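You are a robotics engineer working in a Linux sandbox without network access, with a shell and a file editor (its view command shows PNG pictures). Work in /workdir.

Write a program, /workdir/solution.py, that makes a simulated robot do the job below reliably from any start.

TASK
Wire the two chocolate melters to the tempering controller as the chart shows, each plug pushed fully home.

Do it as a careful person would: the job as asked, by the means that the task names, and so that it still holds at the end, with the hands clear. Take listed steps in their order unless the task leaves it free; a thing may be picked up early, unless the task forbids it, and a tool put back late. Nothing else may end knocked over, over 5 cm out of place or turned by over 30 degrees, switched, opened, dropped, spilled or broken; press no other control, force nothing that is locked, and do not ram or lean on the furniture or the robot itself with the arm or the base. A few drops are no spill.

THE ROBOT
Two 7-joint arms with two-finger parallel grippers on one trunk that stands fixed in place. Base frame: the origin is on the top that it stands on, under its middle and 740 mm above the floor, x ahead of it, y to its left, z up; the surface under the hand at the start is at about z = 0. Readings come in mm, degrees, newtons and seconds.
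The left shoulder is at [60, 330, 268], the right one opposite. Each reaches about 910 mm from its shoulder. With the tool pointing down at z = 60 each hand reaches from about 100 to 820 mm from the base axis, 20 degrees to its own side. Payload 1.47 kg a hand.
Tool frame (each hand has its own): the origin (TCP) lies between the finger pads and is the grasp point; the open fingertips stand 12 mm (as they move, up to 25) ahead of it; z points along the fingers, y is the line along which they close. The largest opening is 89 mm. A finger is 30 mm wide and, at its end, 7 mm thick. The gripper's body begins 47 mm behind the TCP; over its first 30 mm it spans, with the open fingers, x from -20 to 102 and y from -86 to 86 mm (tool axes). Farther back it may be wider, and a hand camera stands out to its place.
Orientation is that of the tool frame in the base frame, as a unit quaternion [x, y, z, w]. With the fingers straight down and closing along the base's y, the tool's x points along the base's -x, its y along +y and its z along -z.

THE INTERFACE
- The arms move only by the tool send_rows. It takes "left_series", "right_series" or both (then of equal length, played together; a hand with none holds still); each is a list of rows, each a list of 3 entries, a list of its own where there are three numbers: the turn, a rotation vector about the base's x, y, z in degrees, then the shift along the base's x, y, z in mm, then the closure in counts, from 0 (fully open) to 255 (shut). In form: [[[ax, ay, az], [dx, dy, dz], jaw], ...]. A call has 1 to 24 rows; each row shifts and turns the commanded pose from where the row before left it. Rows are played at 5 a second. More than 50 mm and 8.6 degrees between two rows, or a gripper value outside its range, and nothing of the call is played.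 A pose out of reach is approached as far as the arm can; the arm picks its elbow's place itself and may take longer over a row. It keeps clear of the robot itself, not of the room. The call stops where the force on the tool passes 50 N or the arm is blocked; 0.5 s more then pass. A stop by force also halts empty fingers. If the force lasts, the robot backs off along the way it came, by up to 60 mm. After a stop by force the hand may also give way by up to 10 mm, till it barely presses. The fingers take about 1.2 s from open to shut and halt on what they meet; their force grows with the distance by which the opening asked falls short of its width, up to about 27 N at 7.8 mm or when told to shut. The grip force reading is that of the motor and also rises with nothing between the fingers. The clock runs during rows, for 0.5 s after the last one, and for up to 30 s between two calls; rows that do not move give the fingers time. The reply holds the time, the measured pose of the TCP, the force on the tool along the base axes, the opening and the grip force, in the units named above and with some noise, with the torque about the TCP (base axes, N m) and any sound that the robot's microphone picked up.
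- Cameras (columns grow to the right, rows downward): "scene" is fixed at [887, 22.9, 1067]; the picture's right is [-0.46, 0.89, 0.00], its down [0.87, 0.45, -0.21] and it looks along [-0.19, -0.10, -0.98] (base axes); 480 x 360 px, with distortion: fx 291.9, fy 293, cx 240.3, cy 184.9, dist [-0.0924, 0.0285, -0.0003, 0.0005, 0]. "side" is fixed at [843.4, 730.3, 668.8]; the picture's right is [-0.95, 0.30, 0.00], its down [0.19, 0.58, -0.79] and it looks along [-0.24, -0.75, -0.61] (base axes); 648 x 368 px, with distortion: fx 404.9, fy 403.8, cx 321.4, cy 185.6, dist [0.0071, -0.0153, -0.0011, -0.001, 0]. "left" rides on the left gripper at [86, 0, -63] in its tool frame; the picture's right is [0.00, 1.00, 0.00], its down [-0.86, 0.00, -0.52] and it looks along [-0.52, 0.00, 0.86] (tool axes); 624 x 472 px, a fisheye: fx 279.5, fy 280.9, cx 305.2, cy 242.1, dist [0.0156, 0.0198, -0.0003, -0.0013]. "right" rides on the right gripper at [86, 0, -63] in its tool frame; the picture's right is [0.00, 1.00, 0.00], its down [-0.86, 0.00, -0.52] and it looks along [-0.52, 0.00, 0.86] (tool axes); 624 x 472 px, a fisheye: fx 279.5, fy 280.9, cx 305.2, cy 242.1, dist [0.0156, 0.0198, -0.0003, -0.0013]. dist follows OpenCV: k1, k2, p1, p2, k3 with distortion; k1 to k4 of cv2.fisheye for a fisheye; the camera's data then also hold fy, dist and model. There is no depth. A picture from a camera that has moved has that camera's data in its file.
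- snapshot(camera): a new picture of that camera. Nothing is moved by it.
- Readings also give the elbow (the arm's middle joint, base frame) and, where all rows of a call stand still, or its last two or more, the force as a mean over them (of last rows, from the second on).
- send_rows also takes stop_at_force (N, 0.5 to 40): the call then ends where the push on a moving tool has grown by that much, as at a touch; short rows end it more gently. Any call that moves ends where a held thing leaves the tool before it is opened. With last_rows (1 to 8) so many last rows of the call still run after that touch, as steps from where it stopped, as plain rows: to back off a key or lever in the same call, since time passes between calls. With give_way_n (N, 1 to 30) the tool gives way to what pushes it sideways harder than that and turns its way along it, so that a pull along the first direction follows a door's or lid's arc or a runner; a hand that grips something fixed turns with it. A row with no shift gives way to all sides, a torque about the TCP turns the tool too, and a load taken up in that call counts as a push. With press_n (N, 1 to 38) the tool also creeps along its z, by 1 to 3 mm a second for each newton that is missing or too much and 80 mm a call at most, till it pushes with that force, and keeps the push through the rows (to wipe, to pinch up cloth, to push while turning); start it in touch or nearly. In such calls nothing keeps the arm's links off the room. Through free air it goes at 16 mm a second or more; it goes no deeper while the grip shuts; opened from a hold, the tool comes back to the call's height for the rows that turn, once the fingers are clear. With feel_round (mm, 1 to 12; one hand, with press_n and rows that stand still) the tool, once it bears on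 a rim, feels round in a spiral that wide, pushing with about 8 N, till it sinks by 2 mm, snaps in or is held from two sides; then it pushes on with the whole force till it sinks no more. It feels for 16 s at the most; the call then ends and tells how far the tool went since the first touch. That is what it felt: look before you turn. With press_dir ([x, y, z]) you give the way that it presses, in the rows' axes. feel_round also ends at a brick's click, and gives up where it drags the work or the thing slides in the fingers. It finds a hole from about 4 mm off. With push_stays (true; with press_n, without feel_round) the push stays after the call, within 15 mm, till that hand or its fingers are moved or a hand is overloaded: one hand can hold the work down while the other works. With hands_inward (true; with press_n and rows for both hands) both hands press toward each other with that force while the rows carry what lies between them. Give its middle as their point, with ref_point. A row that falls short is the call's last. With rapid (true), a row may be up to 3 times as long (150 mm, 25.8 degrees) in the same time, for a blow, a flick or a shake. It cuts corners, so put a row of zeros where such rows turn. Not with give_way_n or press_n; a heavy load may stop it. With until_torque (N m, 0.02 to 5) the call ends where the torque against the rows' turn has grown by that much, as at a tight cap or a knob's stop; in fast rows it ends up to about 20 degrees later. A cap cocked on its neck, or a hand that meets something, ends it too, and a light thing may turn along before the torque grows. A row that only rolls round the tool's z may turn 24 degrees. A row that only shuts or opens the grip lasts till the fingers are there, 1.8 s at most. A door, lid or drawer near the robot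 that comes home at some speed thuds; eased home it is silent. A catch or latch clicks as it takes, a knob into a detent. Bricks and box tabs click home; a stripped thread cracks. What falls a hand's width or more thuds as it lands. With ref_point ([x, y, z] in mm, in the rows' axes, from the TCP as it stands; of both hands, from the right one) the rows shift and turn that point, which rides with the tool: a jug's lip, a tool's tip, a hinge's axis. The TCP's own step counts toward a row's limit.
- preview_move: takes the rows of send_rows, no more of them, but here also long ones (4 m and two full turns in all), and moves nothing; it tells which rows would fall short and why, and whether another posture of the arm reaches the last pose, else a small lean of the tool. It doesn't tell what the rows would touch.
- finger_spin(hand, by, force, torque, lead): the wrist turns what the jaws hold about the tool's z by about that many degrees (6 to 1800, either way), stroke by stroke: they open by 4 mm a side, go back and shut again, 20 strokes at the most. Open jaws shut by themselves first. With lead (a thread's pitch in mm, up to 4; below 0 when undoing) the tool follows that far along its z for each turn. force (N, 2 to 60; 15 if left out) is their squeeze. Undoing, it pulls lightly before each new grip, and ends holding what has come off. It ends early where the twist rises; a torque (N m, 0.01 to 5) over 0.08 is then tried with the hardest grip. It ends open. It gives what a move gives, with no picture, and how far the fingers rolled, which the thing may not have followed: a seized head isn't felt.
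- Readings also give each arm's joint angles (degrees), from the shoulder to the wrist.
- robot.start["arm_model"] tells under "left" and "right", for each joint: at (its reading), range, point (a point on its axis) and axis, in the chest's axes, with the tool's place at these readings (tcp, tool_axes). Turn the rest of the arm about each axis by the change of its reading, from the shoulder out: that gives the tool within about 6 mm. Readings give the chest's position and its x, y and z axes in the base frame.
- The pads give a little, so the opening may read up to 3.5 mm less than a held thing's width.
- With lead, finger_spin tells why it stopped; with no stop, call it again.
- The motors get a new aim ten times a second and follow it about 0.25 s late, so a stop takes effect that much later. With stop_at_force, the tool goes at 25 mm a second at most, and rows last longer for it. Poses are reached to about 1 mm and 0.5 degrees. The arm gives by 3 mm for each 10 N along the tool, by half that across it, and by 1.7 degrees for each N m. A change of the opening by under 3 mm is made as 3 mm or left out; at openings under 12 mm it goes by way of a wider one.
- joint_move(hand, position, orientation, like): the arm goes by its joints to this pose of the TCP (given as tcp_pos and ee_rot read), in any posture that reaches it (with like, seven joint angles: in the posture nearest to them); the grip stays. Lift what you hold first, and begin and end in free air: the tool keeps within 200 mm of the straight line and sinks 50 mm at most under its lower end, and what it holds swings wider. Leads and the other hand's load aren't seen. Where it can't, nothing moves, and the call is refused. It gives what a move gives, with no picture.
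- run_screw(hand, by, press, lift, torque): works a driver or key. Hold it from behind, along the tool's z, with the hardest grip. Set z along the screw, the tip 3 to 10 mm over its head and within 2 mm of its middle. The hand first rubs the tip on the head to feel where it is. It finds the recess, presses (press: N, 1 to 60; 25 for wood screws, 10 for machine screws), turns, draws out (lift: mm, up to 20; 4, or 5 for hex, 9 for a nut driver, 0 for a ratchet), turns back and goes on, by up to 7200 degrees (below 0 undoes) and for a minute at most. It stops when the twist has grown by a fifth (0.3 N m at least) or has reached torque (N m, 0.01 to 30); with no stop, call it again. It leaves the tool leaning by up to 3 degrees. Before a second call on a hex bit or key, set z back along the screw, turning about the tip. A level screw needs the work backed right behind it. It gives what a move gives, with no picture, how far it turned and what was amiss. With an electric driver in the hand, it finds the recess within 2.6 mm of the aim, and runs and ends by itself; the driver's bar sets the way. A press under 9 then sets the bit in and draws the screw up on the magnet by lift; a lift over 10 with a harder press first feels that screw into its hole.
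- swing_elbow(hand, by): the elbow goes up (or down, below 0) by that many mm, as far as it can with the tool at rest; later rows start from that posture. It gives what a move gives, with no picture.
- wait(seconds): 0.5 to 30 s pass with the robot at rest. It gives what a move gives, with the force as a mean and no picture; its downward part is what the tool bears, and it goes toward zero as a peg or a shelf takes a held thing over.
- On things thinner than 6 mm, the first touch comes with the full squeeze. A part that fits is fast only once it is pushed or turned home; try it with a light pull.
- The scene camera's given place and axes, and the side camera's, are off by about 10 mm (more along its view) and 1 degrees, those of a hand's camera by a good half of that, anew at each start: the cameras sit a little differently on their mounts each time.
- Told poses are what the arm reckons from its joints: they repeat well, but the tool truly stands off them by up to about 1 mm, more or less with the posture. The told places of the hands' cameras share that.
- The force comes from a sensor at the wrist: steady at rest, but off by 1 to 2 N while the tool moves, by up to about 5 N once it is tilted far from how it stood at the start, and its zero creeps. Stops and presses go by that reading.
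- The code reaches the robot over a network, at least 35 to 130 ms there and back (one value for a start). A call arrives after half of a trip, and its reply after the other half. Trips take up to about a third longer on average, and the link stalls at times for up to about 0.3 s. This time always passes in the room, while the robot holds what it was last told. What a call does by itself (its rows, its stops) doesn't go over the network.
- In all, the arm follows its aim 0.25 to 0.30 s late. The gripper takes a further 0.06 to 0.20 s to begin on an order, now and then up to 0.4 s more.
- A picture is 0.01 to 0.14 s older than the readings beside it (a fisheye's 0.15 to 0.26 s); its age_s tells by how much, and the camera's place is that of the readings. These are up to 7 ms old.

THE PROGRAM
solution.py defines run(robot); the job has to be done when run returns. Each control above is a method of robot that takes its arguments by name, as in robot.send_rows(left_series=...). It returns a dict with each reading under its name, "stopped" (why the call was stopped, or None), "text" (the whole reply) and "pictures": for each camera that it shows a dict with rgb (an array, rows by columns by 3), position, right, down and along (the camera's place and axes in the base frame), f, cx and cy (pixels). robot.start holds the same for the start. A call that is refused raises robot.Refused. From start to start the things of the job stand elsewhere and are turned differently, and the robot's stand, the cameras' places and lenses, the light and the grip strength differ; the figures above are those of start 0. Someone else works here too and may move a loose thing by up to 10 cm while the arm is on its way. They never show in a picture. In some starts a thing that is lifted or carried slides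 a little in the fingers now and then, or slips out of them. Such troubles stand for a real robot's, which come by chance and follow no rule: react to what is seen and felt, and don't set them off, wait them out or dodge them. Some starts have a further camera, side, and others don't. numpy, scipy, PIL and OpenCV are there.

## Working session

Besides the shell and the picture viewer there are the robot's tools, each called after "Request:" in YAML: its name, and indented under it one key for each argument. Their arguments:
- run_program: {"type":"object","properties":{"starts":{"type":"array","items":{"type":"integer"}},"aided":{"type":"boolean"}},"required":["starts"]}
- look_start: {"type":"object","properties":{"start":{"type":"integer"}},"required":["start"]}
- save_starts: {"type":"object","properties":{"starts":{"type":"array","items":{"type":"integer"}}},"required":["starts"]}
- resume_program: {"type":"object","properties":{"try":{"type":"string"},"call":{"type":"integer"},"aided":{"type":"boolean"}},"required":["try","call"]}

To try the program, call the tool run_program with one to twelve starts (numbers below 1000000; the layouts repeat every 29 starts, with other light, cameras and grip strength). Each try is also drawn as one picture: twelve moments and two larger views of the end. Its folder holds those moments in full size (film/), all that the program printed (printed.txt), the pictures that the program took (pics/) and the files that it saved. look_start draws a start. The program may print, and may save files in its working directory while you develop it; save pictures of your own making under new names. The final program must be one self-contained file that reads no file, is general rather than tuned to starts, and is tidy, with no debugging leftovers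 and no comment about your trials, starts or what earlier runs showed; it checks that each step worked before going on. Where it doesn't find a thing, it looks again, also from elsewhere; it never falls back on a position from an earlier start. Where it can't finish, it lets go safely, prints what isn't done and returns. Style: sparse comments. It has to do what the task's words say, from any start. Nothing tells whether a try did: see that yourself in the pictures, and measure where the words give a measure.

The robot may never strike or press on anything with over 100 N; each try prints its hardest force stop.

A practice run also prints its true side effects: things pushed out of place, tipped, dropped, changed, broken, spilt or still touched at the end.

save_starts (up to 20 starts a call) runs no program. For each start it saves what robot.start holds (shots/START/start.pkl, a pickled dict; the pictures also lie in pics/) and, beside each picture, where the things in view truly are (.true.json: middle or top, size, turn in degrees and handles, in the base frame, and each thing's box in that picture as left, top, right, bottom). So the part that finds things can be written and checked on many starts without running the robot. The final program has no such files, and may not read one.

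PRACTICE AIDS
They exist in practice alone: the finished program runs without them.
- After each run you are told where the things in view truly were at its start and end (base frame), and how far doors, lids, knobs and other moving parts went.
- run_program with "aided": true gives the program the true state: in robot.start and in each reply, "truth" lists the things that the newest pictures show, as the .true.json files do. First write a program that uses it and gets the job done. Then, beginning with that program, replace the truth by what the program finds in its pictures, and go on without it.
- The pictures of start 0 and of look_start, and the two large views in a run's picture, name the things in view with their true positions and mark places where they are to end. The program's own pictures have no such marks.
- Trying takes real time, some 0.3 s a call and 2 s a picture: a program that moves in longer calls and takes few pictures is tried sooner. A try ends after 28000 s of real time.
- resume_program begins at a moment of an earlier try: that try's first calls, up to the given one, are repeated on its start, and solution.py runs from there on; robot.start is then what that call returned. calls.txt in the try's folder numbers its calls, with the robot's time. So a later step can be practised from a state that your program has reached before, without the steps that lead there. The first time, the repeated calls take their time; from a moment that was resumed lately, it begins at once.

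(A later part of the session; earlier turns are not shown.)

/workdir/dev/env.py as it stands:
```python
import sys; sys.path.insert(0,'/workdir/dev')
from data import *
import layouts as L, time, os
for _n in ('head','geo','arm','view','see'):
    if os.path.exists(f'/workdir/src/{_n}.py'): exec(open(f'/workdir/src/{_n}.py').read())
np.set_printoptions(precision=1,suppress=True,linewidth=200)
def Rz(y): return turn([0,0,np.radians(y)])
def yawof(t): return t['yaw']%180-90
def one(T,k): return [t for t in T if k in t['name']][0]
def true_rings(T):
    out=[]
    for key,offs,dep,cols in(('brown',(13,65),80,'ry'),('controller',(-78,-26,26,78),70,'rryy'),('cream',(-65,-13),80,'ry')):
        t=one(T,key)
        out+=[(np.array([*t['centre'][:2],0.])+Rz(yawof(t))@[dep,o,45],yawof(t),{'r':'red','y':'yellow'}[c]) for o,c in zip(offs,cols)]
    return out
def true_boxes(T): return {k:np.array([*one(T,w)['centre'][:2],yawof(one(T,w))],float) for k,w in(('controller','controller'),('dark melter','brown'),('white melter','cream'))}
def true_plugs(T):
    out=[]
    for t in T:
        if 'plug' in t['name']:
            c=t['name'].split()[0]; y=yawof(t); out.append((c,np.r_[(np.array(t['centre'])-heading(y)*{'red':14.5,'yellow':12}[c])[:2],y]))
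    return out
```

Request:
run_program:
  starts: [1020,1018,1039,1041,1015,1022,1023,1025]
  aided: true

```text
start 1020: the program ran to its end; ended at 1376 s after 750 calls; force stops 0; side effects: none; picture: runs/021_start1020/film.png
truly, at the start (base frame, mm): red heater lead middle [725.0, -99.0, 3.0]; red plug middle [665.0, -223.0, 8.0], turned 121.0 degrees; red plug middle [587.0, -95.0, 8.0], turned 121.0 degrees; yellow probe lead middle [721.0, 233.0, 3.0]; yellow plug middle [578.0, 231.0, 6.0], turned 70.0 degrees; yellow plug middle [660.0, 354.0, 6.0], turned 57.0 degrees; red heater lead middle [651.0, -413.0, 3.0]; red plug middle [514.0, -422.0, 8.0], turned 61.0 degrees; red plug middle [587.0, -291.0, 8.0], turned 61.0 degrees; yellow probe lead middle [710.0, 90.0, 3.0]; yellow plug middle [607.0, -14.0, 6.0], turned 102.0 degrees; yellow plug middle [588.0, 136.0, 6.0], turned 109.0 degrees; wiring chart middle [231.0, 13.0, 190.0], turned 93.0 degrees; brown melter middle [431.0, -280.0, 65.0], turned 99.0 degrees; tempering controller middle [449.0, -37.0, 52.0], turned 95.0 degrees; cream melter middle [438.0, 206.0, 65.0], turned 94.0 degrees
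truly, at the end (base frame, mm): red heater lead middle [641.0, 43.0, 21.0]; red plug middle [533.0, -57.0, 45.0], turned 95.0 degrees; red plug middle [536.0, 150.0, 45.0], turned 95.0 degrees; yellow probe lead middle [631.0, 104.0, 21.0]; yellow plug middle [522.0, 46.0, 45.0], turned 95.0 degrees; yellow plug middle [530.0, 202.0, 45.0], turned 94.0 degrees; red heater lead middle [641.0, -174.0, 21.0]; red plug middle [521.0, -253.0, 45.0], turned 99.0 degrees; red plug middle [537.0, -109.0, 45.0], turned 95.0 degrees; yellow probe lead middle [620.0, -73.0, 20.0]; yellow plug middle [510.0, -202.0, 45.0], turned 100.0 degrees; yellow plug middle [526.0, -5.0, 45.0], turned 95.0 degrees; cream melter middle [437.0, 206.0, 65.0], turned 94.0 degrees; brown melter middle [429.0, -280.0, 65.0], turned 99.0 degrees; tempering controller middle [446.0, -38.0, 52.0], turned 95.0 degrees
END home 8 tries 17 failed 2 real 3476

start 1018: the program ran to its end; ended at 1547 s after 812 calls; force stops 1, the hardest at 50 N; side effects: none; picture: runs/021_start1018/film.png
truly, at the start (base frame, mm): red heater lead middle [748.0, -90.0, 4.0]; red plug middle [643.0, -176.0, 8.0], turned 97.0 degrees; red plug middle [624.0, -27.0, 8.0], turned 96.0 degrees; yellow probe lead middle [706.0, 269.0, 2.0]; yellow plug middle [654.0, 140.0, 6.0], turned 125.0 degrees; yellow plug middle [567.0, 262.0, 6.0], turned 125.0 degrees; red heater lead middle [743.0, -441.0, 3.0]; red plug middle [651.0, -543.0, 8.0], turned 105.0 degrees; red plug middle [613.0, -398.0, 8.0], turned 105.0 degrees; yellow probe lead middle [781.0, 2.0, 2.0]; yellow plug middle [658.0, -62.0, 6.0], turned 85.0 degrees; yellow plug middle [671.0, 87.0, 6.0], turned 85.0 degrees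; wiring chart middle [279.0, -163.0, 190.0], turned 86.0 degrees; cream melter middle [470.0, 110.0, 65.0], turned 90.0 degrees; tempering controller middle [476.0, -124.0, 52.0], turned 94.0 degrees; brown melter middle [474.0, -355.0, 65.0], turned 85.0 degrees
truly, at the end (base frame, mm): red heater lead middle [669.0, -53.0, 20.0]; red plug middle [558.0, -147.0, 44.0], turned 94.0 degrees; red plug middle [561.0, 42.0, 44.0], turned 88.0 degrees; yellow probe lead middle [670.0, 21.0, 21.0]; yellow plug middle [550.0, -43.0, 45.0], turned 93.0 degrees; yellow plug middle [560.0, 94.0, 45.0], turned 89.0 degrees; red heater lead middle [676.0, -271.0, 21.0]; red plug middle [569.0, -350.0, 45.0], turned 87.0 degrees; red plug middle [561.0, -199.0, 45.0], turned 93.0 degrees; yellow probe lead middle [671.0, -194.0, 22.0]; yellow plug middle [570.0, -299.0, 45.0], turned 85.0 degrees; yellow plug middle [554.0, -95.0, 45.0], turned 93.0 degrees; brown melter middle [473.0, -355.0, 65.0], turned 85.0 degrees; cream melter middle [468.0, 108.0, 65.0], turned 89.0 degrees; tempering controller middle [472.0, -125.0, 52.0], turned 93.0 degrees; wiring chart middle [280.0, -164.0, 190.0], turned 87.0 degrees
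END home 8 tries 21 failed 3 real 3589

start 1039: the program ran to its end; ended at 1235 s after 618 calls; force stops 1, the hardest at 50 N; side effects: none; picture: runs/021_start1039/film.png
truly, at the start (base frame, mm): red heater lead middle [747.0, -161.0, 3.0]; red plug middle [621.0, -215.0, 8.0], turned 80.0 degrees; red plug middle [647.0, -67.0, 8.0], turned 80.0 degrees; yellow probe lead middle [723.0, 313.0, 2.0]; yellow plug middle [619.0, 220.0, 6.0], turned 99.0 degrees; yellow plug middle [595.0, 368.0, 6.0], turned 99.0 degrees; red heater lead middle [683.0, -348.0, 3.0]; red plug middle [558.0, -405.0, 8.0], turned 81.0 degrees; red plug middle [581.0, -257.0, 8.0], turned 81.0 degrees; yellow probe lead middle [716.0, 41.0, 2.0]; yellow plug middle [583.0, 0.0, 6.0], turned 75.0 degrees; yellow plug middle [622.0, 144.0, 6.0], turned 75.0 degrees; wiring chart middle [235.0, -125.0, 190.0], turned 88.0 degrees; cream melter middle [435.0, 218.0, 65.0], turned 81.0 degrees; tempering controller middle [449.0, -28.0, 52.0], turned 85.0 degrees; brown melter middle [425.0, -262.0, 65.0], turned 86.0 degrees
truly, at the end (base frame, mm): red heater lead middle [621.0, 13.0, 20.0]; red plug middle [526.0, -61.0, 45.0], turned 83.0 degrees; red plug middle [515.0, 137.0, 45.0], turned 79.0 degrees; yellow probe lead middle [642.0, 107.0, 21.0]; yellow plug middle [535.0, 43.0, 45.0], turned 84.0 degrees; yellow plug middle [522.0, 189.0, 45.0], turned 80.0 degrees; red heater lead middle [633.0, -192.0, 20.0]; red plug middle [520.0, -257.0, 44.0], turned 85.0 degrees; red plug middle [521.0, -113.0, 45.0], turned 84.0 degrees; yellow probe lead middle [627.0, -92.0, 20.0]; yellow plug middle [521.0, -205.0, 45.0], turned 86.0 degrees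; yellow plug middle [529.0, -9.0, 45.0], turned 85.0 degrees; cream melter middle [434.0, 217.0, 65.0], turned 80.0 degrees; brown melter middle [424.0, -263.0, 65.0], turned 86.0 degrees; tempering controller middle [445.0, -27.0, 52.0], turned 84.0 degrees
END home 8 tries 11 failed 0 real 2952

start 1041: the program ran to its end; ended at 1201 s after 643 calls; force stops 0; side effects: none; picture: runs/021_start1041/film.png
truly, at the start (base frame, mm): red heater lead middle [764.0, -100.0, 3.0]; red plug middle [698.0, -221.0, 8.0], turned 119.0 degrees; red plug middle [626.0, -89.0, 8.0], turned 118.0 degrees; yellow probe lead middle [706.0, 267.0, 2.0]; yellow plug middle [600.0, 176.0, 6.0], turned 98.0 degrees; yellow plug middle [580.0, 325.0, 6.0], turned 98.0 degrees; red heater lead middle [719.0, -264.0, 3.0]; red plug middle [629.0, -367.0, 8.0], turned 106.0 degrees; red plug middle [588.0, -223.0, 8.0], turned 106.0 degrees; yellow probe lead middle [737.0, 59.0, 2.0]; yellow plug middle [624.0, -22.0, 6.0], turned 93.0 degrees; yellow plug middle [617.0, 128.0, 6.0], turned 93.0 degrees; brown melter middle [419.0, -314.0, 65.0], turned 91.0 degrees; wiring chart middle [227.0, -92.0, 190.0], turned 90.0 degrees; cream melter middle [426.0, 168.0, 65.0], turned 84.0 degrees; tempering controller middle [450.0, -72.0, 52.0], turned 91.0 degrees
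truly, at the end (base frame, mm): red heater lead middle [627.0, -8.0, 19.0]; red plug middle [536.0, -96.0, 44.0], turned 89.0 degrees; red plug middle [513.0, 94.0, 45.0], turned 84.0 degrees; yellow probe lead middle [638.0, 75.0, 20.0]; yellow plug middle [531.0, 8.0, 45.0], turned 92.0 degrees; yellow plug middle [516.0, 146.0, 45.0], turned 84.0 degrees; red heater lead middle [636.0, -225.0, 20.0]; red plug middle [512.0, -298.0, 45.0], turned 92.0 degrees; red plug middle [536.0, -148.0, 45.0], turned 91.0 degrees; yellow probe lead middle [620.0, -116.0, 26.0]; yellow plug middle [508.0, -246.0, 45.0], turned 92.0 degrees; yellow plug middle [533.0, -44.0, 45.0], turned 92.0 degrees; cream melter middle [426.0, 168.0, 65.0], turned 84.0 degrees; brown melter middle [418.0, -313.0, 65.0], turned 92.0 degrees; tempering controller middle [450.0, -72.0, 52.0], turned 92.0 degrees
END home 8 tries 11 failed 0 real 2954

start 1015: the program ran to its end; ended at 988 s after 547 calls; force stops 0; side effects: none; picture: runs/021_start1015/film.png
truly, at the start (base frame, mm): red heater lead middle [738.0, 3.0, 4.0]; red plug middle [621.0, -69.0, 8.0], turned 89.0 degrees; red plug middle [625.0, 81.0, 7.0], turned 88.0 degrees; yellow probe lead middle [738.0, 279.0, 2.0]; yellow plug middle [621.0, 204.0, 6.0], turned 90.0 degrees; yellow plug middle [621.0, 354.0, 6.0], turned 90.0 degrees; red heater lead middle [696.0, -301.0, 3.0]; red plug middle [582.0, -377.0, 8.0], turned 91.0 degrees; red plug middle [580.0, -227.0, 8.0], turned 91.0 degrees; yellow probe lead middle [693.0, 71.0, 2.0]; yellow plug middle [581.0, -11.0, 6.0], turned 94.0 degrees; yellow plug middle [571.0, 138.0, 6.0], turned 94.0 degrees; wiring chart middle [235.0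, 20.0, 190.0], turned 90.0 degrees; cream melter middle [420.0, 210.0, 65.0], turned 90.0 degrees; brown melter middle [434.0, -258.0, 65.0], turned 88.0 degrees; tempering controller middle [436.0, -29.0, 52.0], turned 91.0 degrees
truly, at the end (base frame, mm): red heater lead middle [623.0, 44.0, 20.0]; red plug middle [517.0, -56.0, 44.0], turned 91.0 degrees; red plug middle [512.0, 143.0, 45.0], turned 89.0 degrees; yellow probe lead middle [627.0, 120.0, 21.0]; yellow plug middle [514.0, 47.0, 45.0], turned 90.0 degrees; yellow plug middle [511.0, 195.0, 45.0], turned 89.0 degrees; red heater lead middle [635.0, -176.0, 20.0]; red plug middle [528.0, -250.0, 44.0], turned 87.0 degrees; red plug middle [517.0, -109.0, 45.0], turned 90.0 degrees; yellow probe lead middle [631.0, -91.0, 20.0]; yellow plug middle [528.0, -198.0, 45.0], turned 88.0 degrees; yellow plug middle [516.0, -5.0, 45.0], turned 90.0 degrees; brown melter middle [433.0, -259.0, 65.0], turned 88.0 degrees; cream melter middle [419.0, 209.0, 65.0], turned 89.0 degrees; tempering controller middle [433.0, -31.0, 52.0], turned 90.0 degrees; wiring chart middle [235.0, 20.0, 190.0], turned 90.0 degrees
END home 8 tries 10 failed 1 real 2462

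start 1022: the program ran to its end; ended at 1169 s after 629 calls; force stops 0; side effects: none; picture: runs/021_start1022/film.png
truly, at the start (base frame, mm): red heater lead middle [745.0, -177.0, 3.0]; red plug middle [610.0, -203.0, 8.0], turned 68.0 degrees; red plug middle [666.0, -64.0, 8.0], turned 68.0 degrees; yellow probe lead middle [745.0, 245.0, 3.0]; yellow plug middle [606.0, 248.0, 6.0], turned 59.0 degrees; yellow plug middle [688.0, 372.0, 6.0], turned 54.0 degrees; red heater lead middle [695.0, -315.0, 3.0]; red plug middle [624.0, -432.0, 8.0], turned 116.0 degrees; red plug middle [559.0, -297.0, 8.0], turned 116.0 degrees; yellow probe lead middle [727.0, 113.0, 3.0]; yellow plug middle [634.0, 4.0, 6.0], turned 109.0 degrees; yellow plug middle [597.0, 148.0, 6.0], turned 108.0 degrees; wiring chart middle [229.0, -26.0, 190.0], turned 88.0 degrees; cream melter middle [442.0, 226.0, 65.0], turned 78.0 degrees; tempering controller middle [441.0, -15.0, 52.0], turned 92.0 degrees; brown melter middle [425.0, -261.0, 65.0], turned 94.0 degrees
truly, at the end (base frame, mm): red heater lead middle [619.0, 9.0, 21.0]; red plug middle [523.0, -43.0, 44.0], turned 88.0 degrees; red plug middle [516.0, 138.0, 45.0], turned 74.0 degrees; yellow probe lead middle [636.0, 109.0, 20.0]; yellow plug middle [519.0, 61.0, 45.0], turned 90.0 degrees; yellow plug middle [526.0, 190.0, 45.0], turned 77.0 degrees; red heater lead middle [634.0, -167.0, 21.0]; red plug middle [518.0, -244.0, 44.0], turned 92.0 degrees; red plug middle [524.0, -95.0, 45.0], turned 90.0 degrees; yellow probe lead middle [611.0, -55.0, 24.0]; yellow plug middle [512.0, -192.0, 45.0], turned 94.0 degrees; yellow plug middle [520.0, 9.0, 45.0], turned 91.0 degrees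; cream melter middle [439.0, 223.0, 65.0], turned 76.0 degrees; brown melter middle [424.0, -262.0, 65.0], turned 94.0 degrees; tempering controller middle [438.0, -17.0, 52.0], turned 91.0 degrees
END home 8 tries 11 failed 0 real 3039

start 1023: the program ran to its end; ended at 1214 s after 656 calls; force stops 0; side effects: none; picture: runs/021_start1023/film.png
truly, at the start (base frame, mm): red heater lead middle [804.0, -104.0, 3.0]; red plug middle [679.0, -158.0, 8.0], turned 81.0 degrees; red plug middle [702.0, -10.0, 8.0], turned 80.0 degrees; yellow probe lead middle [761.0, 285.0, 2.0]; yellow plug middle [651.0, 199.0, 6.0], turned 96.0 degrees; yellow plug middle [637.0, 348.0, 6.0], turned 96.0 degrees; red heater lead middle [763.0, -307.0, 3.0]; red plug middle [647.0, -381.0, 8.0], turned 89.0 degrees; red plug middle [649.0, -231.0, 8.0], turned 89.0 degrees; yellow probe lead middle [795.0, 42.0, 3.0]; yellow plug middle [723.0, -96.0, 6.0], turned 124.0 degrees; yellow plug middle [666.0, 64.0, 6.0], turned 122.0 degrees; wiring chart middle [290.0, -16.0, 190.0], turned 94.0 degrees; cream melter middle [493.0, 156.0, 65.0], turned 87.0 degrees; tempering controller middle [480.0, -75.0, 52.0], turned 90.0 degrees; brown melter middle [484.0, -303.0, 65.0], turned 95.0 degrees
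truly, at the end (base frame, mm): red heater lead middle [676.0, -23.0, 16.0]; red plug middle [559.0, -106.0, 44.0], turned 89.0 degrees; red plug middle [585.0, 87.0, 45.0], turned 87.0 degrees; yellow probe lead middle [686.0, 57.0, 20.0]; yellow plug middle [560.0, -2.0, 45.0], turned 88.0 degrees; yellow plug middle [585.0, 140.0, 45.0], turned 87.0 degrees; red heater lead middle [679.0, -213.0, 20.0]; red plug middle [575.0, -283.0, 45.0], turned 95.0 degrees; red plug middle [557.0, -158.0, 44.0], turned 89.0 degrees; yellow probe lead middle [675.0, -131.0, 21.0]; yellow plug middle [569.0, -232.0, 45.0], turned 95.0 degrees; yellow plug middle [559.0, -54.0, 45.0], turned 88.0 degrees; cream melter middle [493.0, 156.0, 65.0], turned 87.0 degrees; brown melter middle [482.0, -304.0, 65.0], turned 95.0 degrees; tempering controller middle [475.0, -77.0, 52.0], turned 88.0 degrees; wiring chart middle [290.0, -16.0, 190.0], turned 94.0 degrees
END home 8 tries 14 failed 4 real 3110

start 1025: the program ran to its end; ended at 892 s after 491 calls; force stops 0; side effects: none; picture: runs/021_start1025/film.png
truly, at the start (base frame, mm): red heater lead middle [728.0, -104.0, 3.0]; red plug middle [611.0, -176.0, 8.0], turned 88.0 degrees; red plug middle [615.0, -26.0, 8.0], turned 88.0 degrees; yellow probe lead middle [760.0, 358.0, 2.0]; yellow plug middle [655.0, 267.0, 6.0], turned 98.0 degrees; yellow plug middle [633.0, 415.0, 6.0], turned 98.0 degrees; red heater lead middle [772.0, -288.0, 3.0]; red plug middle [673.0, -382.0, 8.0], turned 101.0 degrees; red plug middle [645.0, -235.0, 8.0], turned 101.0 degrees; yellow probe lead middle [744.0, 193.0, 2.0]; yellow plug middle [664.0, 79.0, 6.0], turned 112.0 degrees; yellow plug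 middle [607.0, 218.0, 6.0], turned 112.0 degrees; cream melter middle [454.0, 279.0, 65.0], turned 79.0 degrees; wiring chart middle [245.0, 23.0, 190.0], turned 93.0 degrees; tempering controller middle [439.0, 20.0, 52.0], turned 96.0 degrees; brown melter middle [423.0, -210.0, 65.0], turned 91.0 degrees
truly, at the end (base frame, mm): red heater lead middle [623.0, 65.0, 21.0]; red plug middle [519.0, 4.0, 45.0], turned 95.0 degrees; red plug middle [533.0, 196.0, 45.0], turned 77.0 degrees; yellow probe lead middle [635.0, 161.0, 22.0]; yellow plug middle [503.0, 107.0, 45.0], turned 97.0 degrees; yellow plug middle [541.0, 248.0, 45.0], turned 78.0 degrees; red heater lead middle [632.0, -119.0, 20.0]; red plug middle [516.0, -196.0, 45.0], turned 92.0 degrees; red plug middle [525.0, -47.0, 45.0], turned 97.0 degrees; yellow probe lead middle [613.0, -13.0, 21.0]; yellow plug middle [512.0, -144.0, 45.0], turned 92.0 degrees; yellow plug middle [509.0, 56.0, 45.0], turned 97.0 degrees; cream melter middle [453.0, 278.0, 65.0], turned 78.0 degrees; brown melter middle [421.0, -211.0, 65.0], turned 91.0 degrees; tempering controller middle [431.0, 20.0, 52.0], turned 97.0 degrees
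END home 8 tries 9 failed 0 real 2356
```

```bash
cd /workdir; rm -rf src_v3; cp -r src src_v3; ls runs/021_start1020; for n in 1020 1018 1039 1041 1015 1022 1023 1025; do echo "#### $n"; grep -E "socket [0-9]:|!!|caught|dragging|DRAG" runs/021_start$n/debug.txt | cut -c1-230; done
```

```text
calls.txt
debug.txt
film
film.png
log.pkl
pics
printed.txt
solution.py
trace.txt
#### 1020
  grip left 56.0 -15 0 0.0 gap 62 meets 0 [589.  79. -51.] DRAG [  0. -70.   0.] cpu 95
  dragging 2.90 [623.   38.   28.3]
  grip right 92.0 3 0 0.0 gap 66 meets 0 [ 531. -389.   40.] DRAG [50. 87.  0.] cpu 261
  dragging 3.10 [ 602.6 -333.1   26.6]
#### 1018
  !! send_rows right 195.2 stopped in row 2 (right hand): the force on the tool passed its limit at 50 N (the readings are from after the stop); the commanded pose is now the measured one []
dark melter, socket 2: the right hand did not get to [ 585. -502.   60.]: stopped in row 2 (right hand): the force on the tool passed its limit at 50 N (the readings are from after the stop); the commanded pose is now the measured
dark melter, socket 2: the right hand did not get to [ 585. -502.   60.]: out of reach
  caught [ 588.7 -505.9   68.2] [-0.1  0.2  0.1]
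controller, socket 2: the fingers closed to 5.6 mm, not on the plug alone
  !! send_rows right 1220.4 None ['the right upper arm leant on something, up to 9 N']
  !! send_rows right 1221.6 None ['the right upper arm leant on something, up to 7 N']
#### 1039
  !! send_rows left 970.3 stopped in row 2 (right hand): the force on the tool passed its limit at 50 N (the readings are from after the stop); the commanded pose is now the measured one [[-0.5, -0.6, 0.5]]
  !! send_rows right 1042.2 None ['the right upper arm leant on something, up to 6 N']
  !! joint_move left 1043.7 None ['the right upper arm leant on something, up to 7 N']
#### 1041
#### 1015
  grip right 74.0 -30 0 0.0 gap 9 meets 0 [599. -23.  30.] DRAG [  0. 100.   0.] cpu 89
  dragging 3.10 [663.7  15.8  28.9]
#### 1022
#### 1023
dark melter, socket 2: the plug's boot was not found
  grip right 56.0 3 0 0.0 gap 58 meets 0 [ 573. -255.    4.] DRAG [61. 35.  0.] cpu 112
  dragging 2.40 [ 626.5 -245.2   26.9]
  grip right 200.0 18 0 0.0 gap 23 meets 15 [632.  87. -19.] DRAG [ 50. -87.   0.] cpu 125
  dragging 5.30 [729.2 -44.8  28.2]
  !! send_rows right 784.5 stopped in row 1 (right hand): the held thing left the tool; the commanded pose is now the measured one []
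  caught [747.4 -78.4 127.6] [-4.   1.6 -0.7]
  grip left -3 3 0 0.0 gap 56 meets 31 [639.  96. -42.] DRAG [20. 35.  0.] cpu 138
  dragging 12.40 [639.   96.3  28.9]
#### 1025
```

View /workdir/runs/021_start1020/film.png

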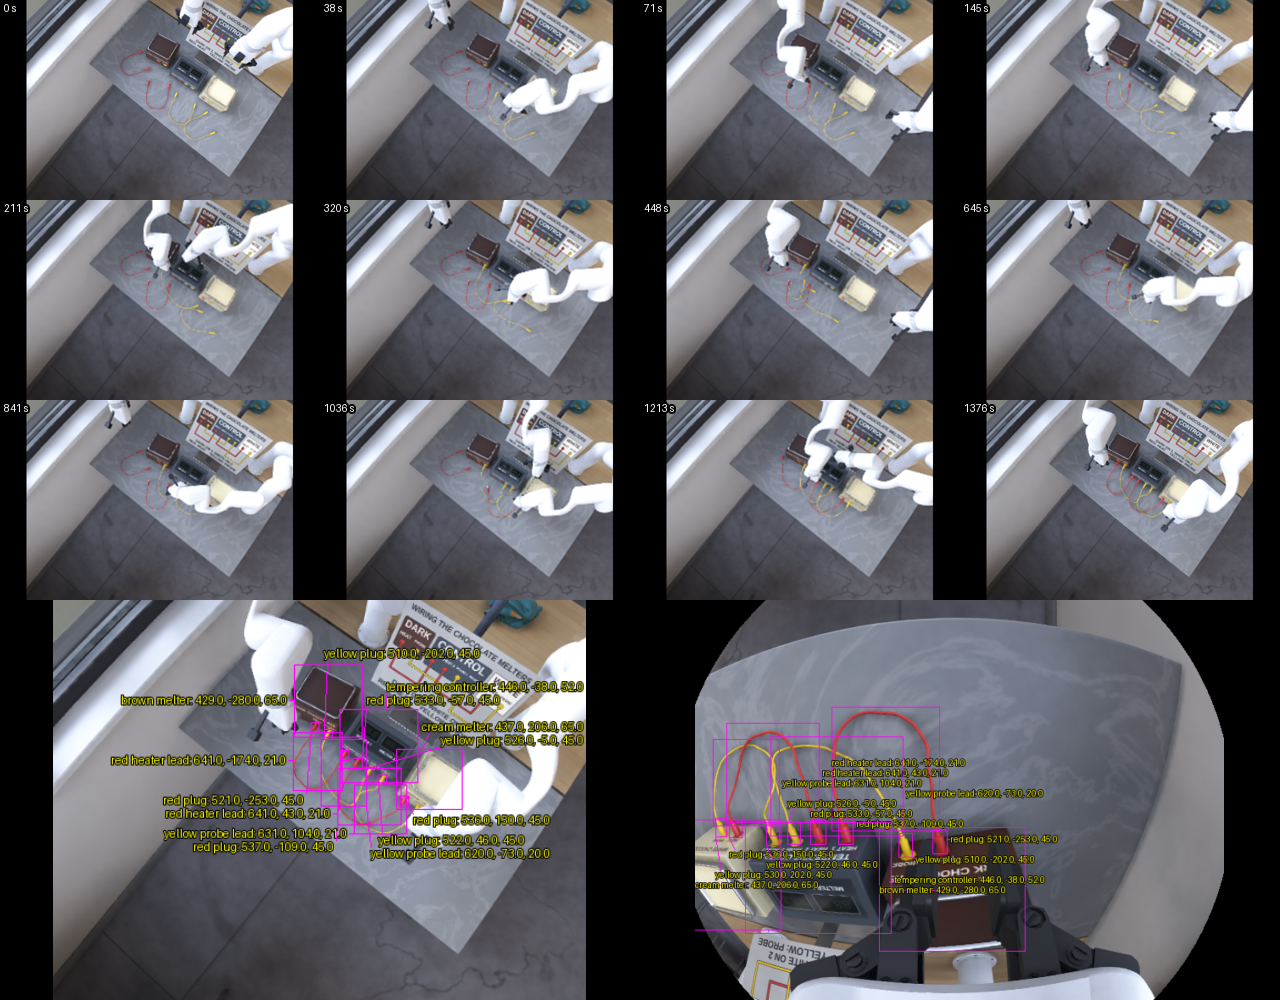

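```bash
cd /workdir; cat dev/tr.sh; bash dev/tr.sh 021_start1018 170 260 | cut -c1-260; grep -n -B14 -A3 "passed its limit" runs/021_start1018/debug.txt | cut -c1-220 | head -60
```

```text
awk -v a=$2 -v b=$3 '{t=substr($4,2)+0} t>=a && t<=b' /workdir/runs/$1/trace.txt | sed -e 's/q\[[^]]*\]//' -e 's/the commanded pose.*//' -e 's/(the readings.*//' -e 's/send_rows/sr/' -e 's/joint_move/jm/' -e 's/{}  \[\]//' -e 's/stop_at_force/saf/' -e 's/the force on the tool //' -e 's/ by as much as was asked//' -e 's/\([0-9]\)\.[0-9]\([],]\)\(.*F\)/\1\2\3/' -e 's/, / /g' | cut -c1-150; echo
83 sr right t170 [569 -517.4 214.2] F[-0.5 0.1 -0.1] w24.0  {'saf': 4}  []
84 jm left t171 [659 115.9 253.7] F[-0.2 0.0 -0.1] w25.6  
87 jm right t175 [659 -364.8 254.8] F[-0.1 0.0 0.1] w24.0  
90 jm left t184 [539 306.7 329.3] F[0.4 -0.1 -0.2] w25.6  
91 sr right t186 [660 -363.7 254.5] F[-0.1 0.1 0.0] w24.0  
92 jm right t187 [601 -391.3 450.8] F[0.0 -0.1 -0.3] w24.0  
93 jm right t189 [569 -489.7 441.3] F[-0.2 0.2 -0.2] w24.0  
94 jm right t192 [590 -495.5 188.2] F[-0.3 0.1 0.1] w24.0  
95 sr right t193 [590 -496.4 106.7] F[-0.1 0.0 -0.2] w24.0  
98 sr right t195 [586 -501.5 72.3] F[0.0 0.0 0.3] w24.0  {} stopped in row 2 (right hand): passed its limit at 50 N 
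99 sr right t197 [587 -501.6 72.3] F[-0.4 -0.5 1.9] w36.0  
100 sr right t198 [586 -501.3 77.6] F[-0.3 0.0 -0.2] w36.0  
101 sr right t204 [586 -500.7 215.0] F[-0.2 0.1 -0.3] w36.0  {'saf': 4}  []
102 jm left t205 [660 115.5 253.9] F[-0.3 0.3 0.0] w25.6  
105 jm right t208 [659 -363.8 254.8] F[-0.2 -0.1 0.2] w36.0  
108 jm left t217 [540 306.9 329.9] F[0.0 0.1 0.2] w25.6  
109 sr right t218 [659 -363.8 254.8] F[-0.1 0.2 -0.2] w25.2  
110 jm right t220 [590 -495.1 186.9] F[0.0 0.2 0.0] w25.2  
111 sr right t221 [591 -495.7 108.0] F[-0.1 0.3 0.2] w25.2  
114 sr right t223 [587 -501.1 71.1] F[1.5 -1.1 18.8] w26.4  
115 sr right t224 [587 -500.9 70.6] F[1.9 -1.1 18.9] w26.4  
116 sr right t225 [588 -501.3 70.7] F[4.8 -2.8 33.2] w27.2  
117 sr right t226 [590 -505.9 67.0] F[18.2 -10.3 24.1] w39.2  
118 sr right t227 [589 -506.2 68.0] F[17.5 -8.4 17.2] w38.4  
119 sr right t228 [588 -505.9 68.2] F[-0.1 0.2 0.1] w39.2  {'saf': 4} stopped in row 1 (right hand): changed; 
120 sr right t229 [589 -506.6 68.0] F[0.0 0.1 -0.2] w39.2  {'saf': 4}  []
121 sr right t230 [589 -506.5 67.9] F[-0.3 0.1 -0.2] w54.4  
122 sr right t232 [603 -520.4 67.6] F[-0.3 0.2 0.1] w54.4  {'saf': 3}  []
123 sr right t238 [603 -519.9 215.6] F[0.1 -0.1 -0.2] w54.4  {'saf': 4}  []
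124 jm left t240 [660 117.4 256.6] F[-0.4 0.1 0.4] w25.6  
127 jm right t243 [637 -443.3 233.9] F[0.2 -0.1 -0.1] w54.4  
128 jm right t244 [660 -363.8 254.8] F[-0.2 -0.1 0.1] w54.4  
131 jm right t254 [539 -554.2 330.1] F[-0.4 0.1 0.2] w54.4  
132 jm left t255 [584 -59.7 230.5] F[0.1 -0.2 -0.4] w25.6  

30-  grip right 4 -18 0 0.0 gap 7 meets 0 [645. -62.  -5.] [ 570. -517.   35.] cpu 48
31-  hover [645.3 -61.1  -5.1] q0.97 moved [ 0.   0.5 -0.4] err [ 1.  0. -0.  0.]
32-  slide [0. 0.] 0.00 0.00 3
33-   way left 2 0 94 [  5.  32.  23.  72. -14.  75.  27.]
34-   way right 2 0 0 [ 2. 22. -7. 85.  3. 69. -5.]
35-  sorted red 4 of 4 [ 8.4 43.3 45.3] [88, 85, 84, 89]
36-  sorted yellow 4 of 4 [ 9.8 45.1 45.8] [88, 87, 84, 78]
37-survey call 89 views 2 home 0 entered 0 real 455 cpu 54
38-    d0 [ 639. -546.   16.] | c0 [ 600. -401.   14.] | w0 [ 598. -121.  -10.] | c1 [ 630. -174.  -33.] | d1 [ 560. -526.   45.] | c2 [695. -96. -98.] | w1 [557. 254.  37.] | c3 [644. 132.  36.]
39-== ('dark melter', 1) 175.90
40-   way left 2 0 94 [-24.   0.  27. 100.  -0.  80.   3.]
41-   way right 2 0 0 [ 117.  -42. -111.   91.  -46.   84.  -33.]
42-  grip right 29 10 0 18 gap 30 meets 0 [ 560. -526.   45.] socket cpu 55
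43-  hover [ 559.7 -526.    43.6] q0.88 moved [-0.7  0.2 -1.3] err [-1. -0. -0.  0.]
44:  !! send_rows right 195.2 stopped in row 2 (right hand): the force on the tool passed its limit at 50 N (the readings are from after the stop); the commanded pose is now the measured one []
45:dark melter, socket 2: the right hand did not get to [ 585. -502.   60.]: stopped in row 2 (right hand): the force on the tool passed its limit at 50 N (the readings are from after the stop); the commanded pose is now
46-   way left 2 0 94 [13. 31. 11. 72. -7. 74. 24.]
47-   way right 2 0 0 [ 130.  -39. -112.   83.  -38.   78.   18.]
48-  sorted red 4 of 4 [ 6.1 43.1 43.1] [88, 84, 86, 88]
```

```bash
cd /workdir; bash dev/tr.sh 021_start1018 1195 1235 | cut -c1-260; grep -n -B14 -A3 "leant" runs/021_start1018/debug.txt | cut -c1-220 | head -40; echo; bash dev/tr.sh 021_start1039 950 1050 | cut -c1-260
```

```text
605 sr left t1195 [431 -126.8 131.2] F[-1.9 2.4 25.7] w0.0  
606 sr left t1196 [430 -126.4 131.3] F[-0.7 -0.3 31.5] w0.0  
607 sr right t1197 [593 -192.8 66.6] F[-0.6 0.1 -0.5] w14.8  
608 sr right t1199 [583 -191.7 66.0] F[-1.3 2.3 -0.1] w14.8  {'saf': 3} stopped in row 6 (right hand): changed; 
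609 sr right t1211 [571 -195.5 68.1] F[0.1 0.4 -0.8] w14.8  {'press_n': 6 'feel_round': 7} stopped in row 3 (right hand): it sank and bears again or i
610 sr right t1212 [571 -195.5 68.2] F[6.4 0.1 3.1] w14.8  {}  [[-1.5 1.6 12.9]]
611 sr right t1213 [571 -195.5 68.2] F[12.4 -0.4 3.1] w14.8  {}  [[-3.5 0.8 25.4]]
612 sr right t1214 [571 -195.7 68.0] F[17.8 0.7 4.8] w14.8  {}  [[-6.7 0.2 32.5]]
613 sr right t1215 [569 -196.0 67.3] F[23.4 0.8 4.0] w14.8  {}  [[-7.5 -0.4 32.4]]
614 sr right t1216 [569 -195.6 66.9] F[3.6 0.8 1.4] w14.8  {}  [[-3.4 1.2 34.8]]
615 sr right t1217 [569 -195.6 66.8] F[1.6 -1.0 0.7] w14.8  {}  [[-1.3 0.4 35.5]]
616 sr right t1218 [569 -195.2 66.0] F[1.6 -0.2 -0.9] w26.4  
617 sr right t1220 [605 -192.4 58.8] F[-0.4 0.2 -0.6] w26.4  {'saf': 6}  ['the right upper arm leant on something up to 9 N']
618 sr right t1222 [605 -192.2 58.1] F[-0.9 -1.2 -0.4] w3.2  {}  ['the right upper arm leant on something up to 7 N']
619 sr right t1223 [605 -192.0 58.2] F[-0.6 -1.4 -0.6] w3.2  
620 sr right t1224 [605 -192.0 58.5] F[-0.6 0.1 -0.5] w26.4  
621 sr right t1225 [599 -192.5 57.8] F[-0.5 0.0 -0.3] w26.4  {'saf': 6}  []
622 sr right t1226 [599 -192.9 57.9] F[-0.4 -0.7 -0.5] w3.2  
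623 sr right t1227 [599 -192.8 57.9] F[-0.3 -1.0 -0.4] w3.2  
624 sr right t1228 [599 -192.3 57.8] F[-0.4 0.3 -0.4] w26.4  
625 sr right t1229 [595 -192.4 57.9] F[-0.5 0.4 -0.3] w26.4  {'saf': 6}  []
626 sr right t1231 [594 -193.4 57.5] F[-0.7 -1.7 -0.6] w6.8  
627 sr right t1232 [594 -193.3 57.5] F[-0.4 -2.2 -0.7] w6.8  
628 sr right t1233 [594 -193.3 57.7] F[4.7 -1.0 0.2] w6.8  {}  [[-1.7 2.2 34.7]]
629 sr right t1234 [594 -193.3 57.8] F[8.9 -0.6 1.2] w6.8  {}  [[-3.0 0.7 34.6]]
630 sr right t1235 [593 -193.7 57.6] F[13.7 0.8 -0.5] w6.8  {}  ['heard: snap' [-4.3 -1.1 34.4]]

278-  sorted yellow 2 of 2 [ 0.8 40.1 40.3] [88, 87]
279-survey call 582 views 2 home 4 entered 4 real 2731 cpu 256
280-    d0 [ 639. -546.   14.] | c0 [ 614. -392.    8.] | w1 [557. 254.  35.] | c3 [644. 132.  35.]
281-== ('controller', 0) 1132.90
282-   way left 2 0 97 [-30.   0.  33. 100.  -0.  80.   3.]
283-   way right 3 3 -5 [ 129.  -32. -131.  110.  -31.   44.    6.]
284-  grip right 23 -8 0 0 gap 10 meets 0 [ 614. -392.    8.] socket cpu 278
285-  hover [ 613.6 -391.7    6.9] q0.95 moved [-0.7  0.4 -1.3] err [-1.  0.  0.  0.]
286-  slide [0. 0.] 0.00 0.00 2
287-  hold 33.00 33.00 6.83
288-   way left 2 0 0 [  1.  22.  51. 111.  -7.  39. 147.]
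289-  touch 8.29 9.50
290-  felt -3.58 [-3.6 -0.9  2.5]
291-  pushed False 23.98 -5.71 [24.   0.7  4.5] [-6.4 -1.1 30.8]
292:  !! send_rows right 1220.4 None ['the right upper arm leant on something, up to 9 N']
293:  !! send_rows right 1221.6 None ['the right upper arm leant on something, up to 7 N']
294-  boot 7 3.20
295-  boot 2 3.20
296-  boot -3 6.80

471 sr right t950 [358 172.8 175.6] F[-0.5 -0.7 0.3] w0.0  
472 sr right t953 [359 171.9 157.0] F[-0.7 -1.1 1.4] w0.0  {'saf': 4} stopped in row 10 (right hand): changed; 
473 sr right t954 [359 171.7 157.1] F[-1.3 -0.9 13.6] w0.0  
474 sr right t955 [359 171.4 157.2] F[-0.6 -0.3 25.8] w0.0  
475 sr right t956 [359 171.2 157.1] F[-1.3 -0.3 31.0] w0.0  
476 sr left t957 [555 182.7 66.4] F[-0.2 -0.1 -0.6] w12.2  
477 sr left t959 [545 184.9 65.4] F[-0.4 -0.2 -0.6] w12.2  {'saf': 3} stopped in row 5 (left hand): changed; 
478 sr left t966 [537 186.6 65.8] F[0.7 0.0 -0.6] w12.5  {'press_n': 6 'feel_round': 7} stopped in row 3 (left hand): it sank and bears again or is he
479 sr left t967 [537 186.6 66.1] F[5.2 -0.7 -1.1] w12.5  {}  [[-2.1 -2.1 13.8]]
480 sr left t968 [536 186.7 66.4] F[10.0 -1.1 1.3] w12.5  {}  [[-1.8 1.0 25.6]]
481 sr left t969 [532 187.3 66.1] F[9.5 -0.8 3.0] w12.5  {}  ['heard: snap' [-4.7 0.8 31.0]]
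482 sr left t970 [532 187.2 65.6] F[-0.1 -0.1 0.5] w12.5  {} stopped in row 2 (right hand): passed its limit at 50 N 
483 sr left t972 [532 187.4 65.6] F[-0.3 0.0 -0.5] w25.9  
484 sr left t973 [536 186.7 77.4] F[-0.3 0.3 -0.7] w25.9  
485 sr right t974 [359 170.2 232.6] F[-0.3 -0.7 0.2] w0.0  
486 jm right t976 [312 76.9 250.4] F[-0.6 -0.5 0.6] w0.0  
487 jm right t978 [498 -139.3 331.4] F[-0.2 -0.9 0.2] w0.0  
488 jm right t980 [539 -455.0 330.5] F[-0.4 -0.6 0.5] w0.0  
489 sr left t981 [536 186.3 83.6] F[-0.3 -0.2 -0.6] w25.9  
490 sr left t987 [536 186.6 215.5] F[-0.3 -0.1 -0.6] w25.9  {'saf': 4}  []
491 jm left t989 [641 214.3 255.4] F[-0.5 -0.1 -0.6] w25.9  
494 jm right t992 [621 -324.6 295.2] F[-0.5 -0.6 0.6] w0.0  
497 jm left t1005 [540 403.3 330.1] F[-0.3 -0.2 -0.4] w25.9  
498 sr right t1007 [621 -326.3 295.0] F[-0.2 -0.3 0.4] w38.7  
499 jm right t1009 [635 -335.1 241.9] F[-0.5 -0.8 0.5] w38.7  
500 jm right t1011 [633 -342.2 158.6] F[-0.5 -0.5 0.6] w38.7  
501 jm right t1012 [628 -277.9 99.8] F[-0.5 -0.8 0.6] w38.7  
502 sr right t1013 [628 -277.6 99.8] F[-0.7 -0.5 0.3] w38.7  
505 sr right t1016 [608 -264.4 57.7] F[-0.3 -1.1 0.5] w38.7  
506 sr right t1018 [594 -256.9 30.5] F[-0.4 -0.5 0.3] w38.7  {'saf': 6}  []
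507 sr right t1019 [595 -256.8 31.6] F[-0.2 -0.8 2.3] w15.4  
508 sr right t1020 [595 -256.8 31.6] F[-0.2 -0.4 2.7] w15.4  
509 sr right t1024 [594 -256.5 90.3] F[-0.3 -0.6 0.3] w15.4  {'saf': 5}  []
510 sr right t1029 [578 -136.9 96.4] F[-0.2 -0.7 0.1] w15.4  {'saf': 5}  []
511 sr right t1032 [577 -136.7 39.5] F[-0.4 -1.5 3.0] w15.4  {'saf': 4}  []
512 sr right t1034 [577 -136.8 37.5] F[-0.4 -0.4 0.5] w28.2  
513 sr right t1035 [576 -137.0 44.1] F[-0.1 -0.4 0.4] w28.2  
514 sr right t1042 [576 -137.0 215.5] F[-0.4 -0.7 0.4] w28.2  {'saf': 4}  ['the right upper arm leant on something up to 6 N']
515 jm left t1044 [642 213.0 255.3] F[-0.1 -0.4 -0.2] w25.9  {}  ['the right upper arm leant on something up to 7 N']
518 jm right t1047 [597 -195.3 240.9] F[-0.2 -0.6 0.4] w28.2  
519 jm right t1049 [612 -258.2 266.7] F[-0.1 -0.3 0.2] w28.2  
520 jm right t1050 [621 -327.0 294.9] F[-0.4 -0.4 0.7] w28.2  
```

```bash
cd /workdir; cat dev/plantest.py | head -60; grep -E "^(617|618|514|515|98|114) " runs/021_start1018/trace.txt runs/021_start1039/trace.txt | cut -c1-200; grep -E "^chart|^calibrated" runs/021_start1018/debug.txt runs/021_start1039/debug.txt | cut -c1-500; grep -h "pushed" runs/021_*/debug.txt | awk '{print $2,$3,$4}' | sort | awk '{printf "%s | ", $0}'
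```

```text
import sys; sys.path.insert(0,'/workdir/dev')
exec(open('/workdir/dev/env.py').read()); exec(open('/workdir/solution.py').read())
debug=lambda *a:None
import builtins; print=builtins.print
class Fake:
    Refused=KeyError
def setup(n):
    T=L.things(n); r=Fake(); r.start=L.start(n); j=Job(r); sc=j.scene
    if n in (20,21): T=load(f'011_start{n}')['T']
    sc.boxes=true_boxes(T); j.room.set_boxes(sc.boxes); c=one(T,'chart'); j.room.set_chart(np.array([*c['centre'][:2],yawof(c)]),0)
    sc.leads=[(('dark melter',0),('controller',0)),(('white melter',0),('controller',1)),(('dark melter',1),('controller',2)),(('white melter',1),('controller',3))]
    return j,T
if __name__=='__main__':
  for n in map(int,sys.argv[1:]):
    j,T=setup(n); sc=j.scene; line=[]; t0=time.time()
    for col in PLUGS:
        P=sorted([Plug(c,q,PLUGS[c]['radius']) for c,q in true_plugs(T) if c==col],key=lambda p:p.pose[1])
        S=[s for l in sc.leads if socket_colour(l[0])==col for s in sorted(l,key=lambda s:sc.seat(s).pose[1])]
        for p,s in zip(P,S):
            t1=time.time(); txt=''
            for hop in range(5):
                p.cord=p.at(TAIL+6*np.arange(20))*[1,1,0]; pl=Planner(sc,s,[]); plan=pl.plan(p,np.zeros((0,3)))
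                if plan is None: txt+='NONE%s'%p.pose.round(); break
                g=plan.grip; txt+=g.hand.side[0]+'%d'%plan.gap
                if plan.end is None: txt+='' if (g.back,g.lean,g.roll)==(23,3,0) else '(b%d l%d r%d)'%(g.back,g.lean,g.roll); break
                if plan.dragged: txt+='ASIDE%s'%p.pose.round(); break
                pp,R=plan.end; yaw=wrap(np.degrees(np.arctan2(R[1,0],R[0,0]))-180*round(g.skew/180))
                q=Plug(col,np.r_[(pp-g.back*heading(yaw))[:2],yaw],p.height)
                txt+='[%d,%d:l%d s%d->%d,%d,%d]'%(*p.pose[:2],g.lean,g.skew,*q.pose); p=q
            line.append(txt+('{%.0fs}'%(time.time()-t1) if time.time()-t1>8 else ''))
    print(n,' '.join(line),'%.0fs'%(time.time()-t0),flush=True)
runs/021_start1018/trace.txt:98 send_rows right t195 [586.8, -501.5, 72.3] F[0.0, 0.0, 0.3] w24.0 q[ 117.  -52. -117.   98.  -55.   73.  -27.] {} stopped in row 2 (right hand): the force on the tool p
runs/021_start1018/trace.txt:114 send_rows right t223 [587.9, -501.1, 71.1] F[1.5, -1.1, 18.8] w26.4 q[ 116.  -54. -114.   97.  -58.   75.  -27.] {}  []
runs/021_start1018/trace.txt:515 joint_move right t1004 [540.1, -553.9, 330.0] F[-0.1, 0.0, -0.2] w0.0 q[ 12.  13. -43.  88.   9.  83. -31.] {}  []
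runs/021_start1018/trace.txt:617 send_rows right t1220 [605.6, -192.4, 58.8] F[-0.4, 0.2, -0.6] w26.4 q[ 150.  -38. -131.  112.  -46.   41.   40.] {'stop_at_force': 6}  ['the right upper arm leant on 
runs/021_start1018/trace.txt:618 send_rows right t1222 [605.5, -192.2, 58.1] F[-0.9, -1.2, -0.4] w3.2 q[ 150.  -38. -131.  111.  -46.   42.   40.] {}  ['the right upper arm leant on something, up to 7
runs/021_start1039/trace.txt:98 joint_move left t175 [648.8, 42.9, 220.3] F[0.0, 0.0, -0.3] w26.2 q[ 23.  25.   7.  90. -15.  50.  37.] {}  []
runs/021_start1039/trace.txt:114 joint_move left t218 [479.4, 66.3, 186.6] F[-0.5, -0.2, -0.7] w26.2 q[ 24.   9.   9. 112.  -3.  61.  29.] {}  []
runs/021_start1039/trace.txt:514 send_rows right t1042 [576.3, -137.0, 215.5] F[-0.4, -0.7, 0.4] w28.2 q[ 147.  -61.  -89.   84.  -55.   98. -122.] {'stop_at_force': 4}  ['the right upper arm leant on
runs/021_start1039/trace.txt:515 joint_move left t1044 [642.4, 213.0, 255.3] F[-0.1, -0.4, -0.2] w25.9 q[-15.  24.  34.  87. -15.  70.  21.] {}  ['the right upper arm leant on something, up to 7 N']
runs/021_start1018/debug.txt:calibrated 47 0.12 [[-8.9 -0.8 -6.4 -0.  -0.2  0.3]
runs/021_start1018/debug.txt:chart [ 279.  -163.    -4.4] [(('dark melter', 0), ('controller', 0)), (('white melter', 0), ('controller', 1)), (('dark melter', 1), ('controller', 2)), (('white melter', 1), ('controller', 3))] 0.28
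runs/021_start1039/debug.txt:calibrated 50 0.19 [[-0.6  8.5 -2.6  0.3  0.4 -0.1]
runs/021_start1039/debug.txt:chart [ 234.  -123.    -2.4] [(('dark melter', 0), ('controller', 0)), (('white melter', 0), ('controller', 1)), (('dark melter', 1), ('controller', 2)), (('white melter', 1), ('controller', 3))] 0.27
False 1.52 -5.91 | False 16.55 -10.10 | False 23.98 -5.71 | False 30.49 -5.50 | False 30.84 -6.61 | True 0.62 0.67 | True 10.52 0.02 | True 10.76 0.46 | True 10.83 -1.74 | True 10.85 -1.19 | True 10.88 -1.37 | True 10.94 -2.16 | True 11.10 -2.84 | True 11.13 0.13 | True 11.22 -0.90 | True 11.22 0.05 | True 11.24 -0.19 | True 11.25 -1.64 | True 11.37 2.86 | True 11.79 -2.31 | True 11.98 0.25 | True 12.28 -2.54 | True 12.50 -2.59 | True 12.74 0.52 | True 12.93 -2.16 | True 13.13 -1.31 | True 13.74 -1.98 | True 13.79 -2.71 | True 13.84 -0.31 | True 13.90 -1.36 | True 13.98 -2.32 | True 14.25 -4.56 | True 14.31 -5.01 | True 14.32 -2.79 | True 14.38 -3.35 | True 14.64 0.14 | True 14.69 -3.01 | True 15.04 -6.68 | True 15.48 -1.73 | True 15.52 0.94 | True 15.97 -2.80 | True 16.04 -0.20 | True 16.13 -2.65 | True 16.16 -0.03 | True 16.30 -4.07 | True 16.39 -0.18 | True 16.50 -2.78 | True 16.83 -0.83 | True 17.09 -2.01 | True 17.64 -2.79 | True 18.22 -1.09 | True 18.31 -0.85 | True 18.70 -4.29 | True 18.70 -4.47 | True 18.71 -1.11 | True 19.25 -1.87 | True 19.52 -4.56 | True 20.12 -0.04 | True 20.34 -1.27 | True 21.25 -0.32 | True 21.26 -4.99 | True 21.87 -1.32 | True 22.16 -2.03 | True 22.84 1.95 | True 30.77 -0.29 | True 8.74 -0.59 | True 8.97 -0.32 | True 9.36 0.48 | True 9.68 -0.43 | 
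```

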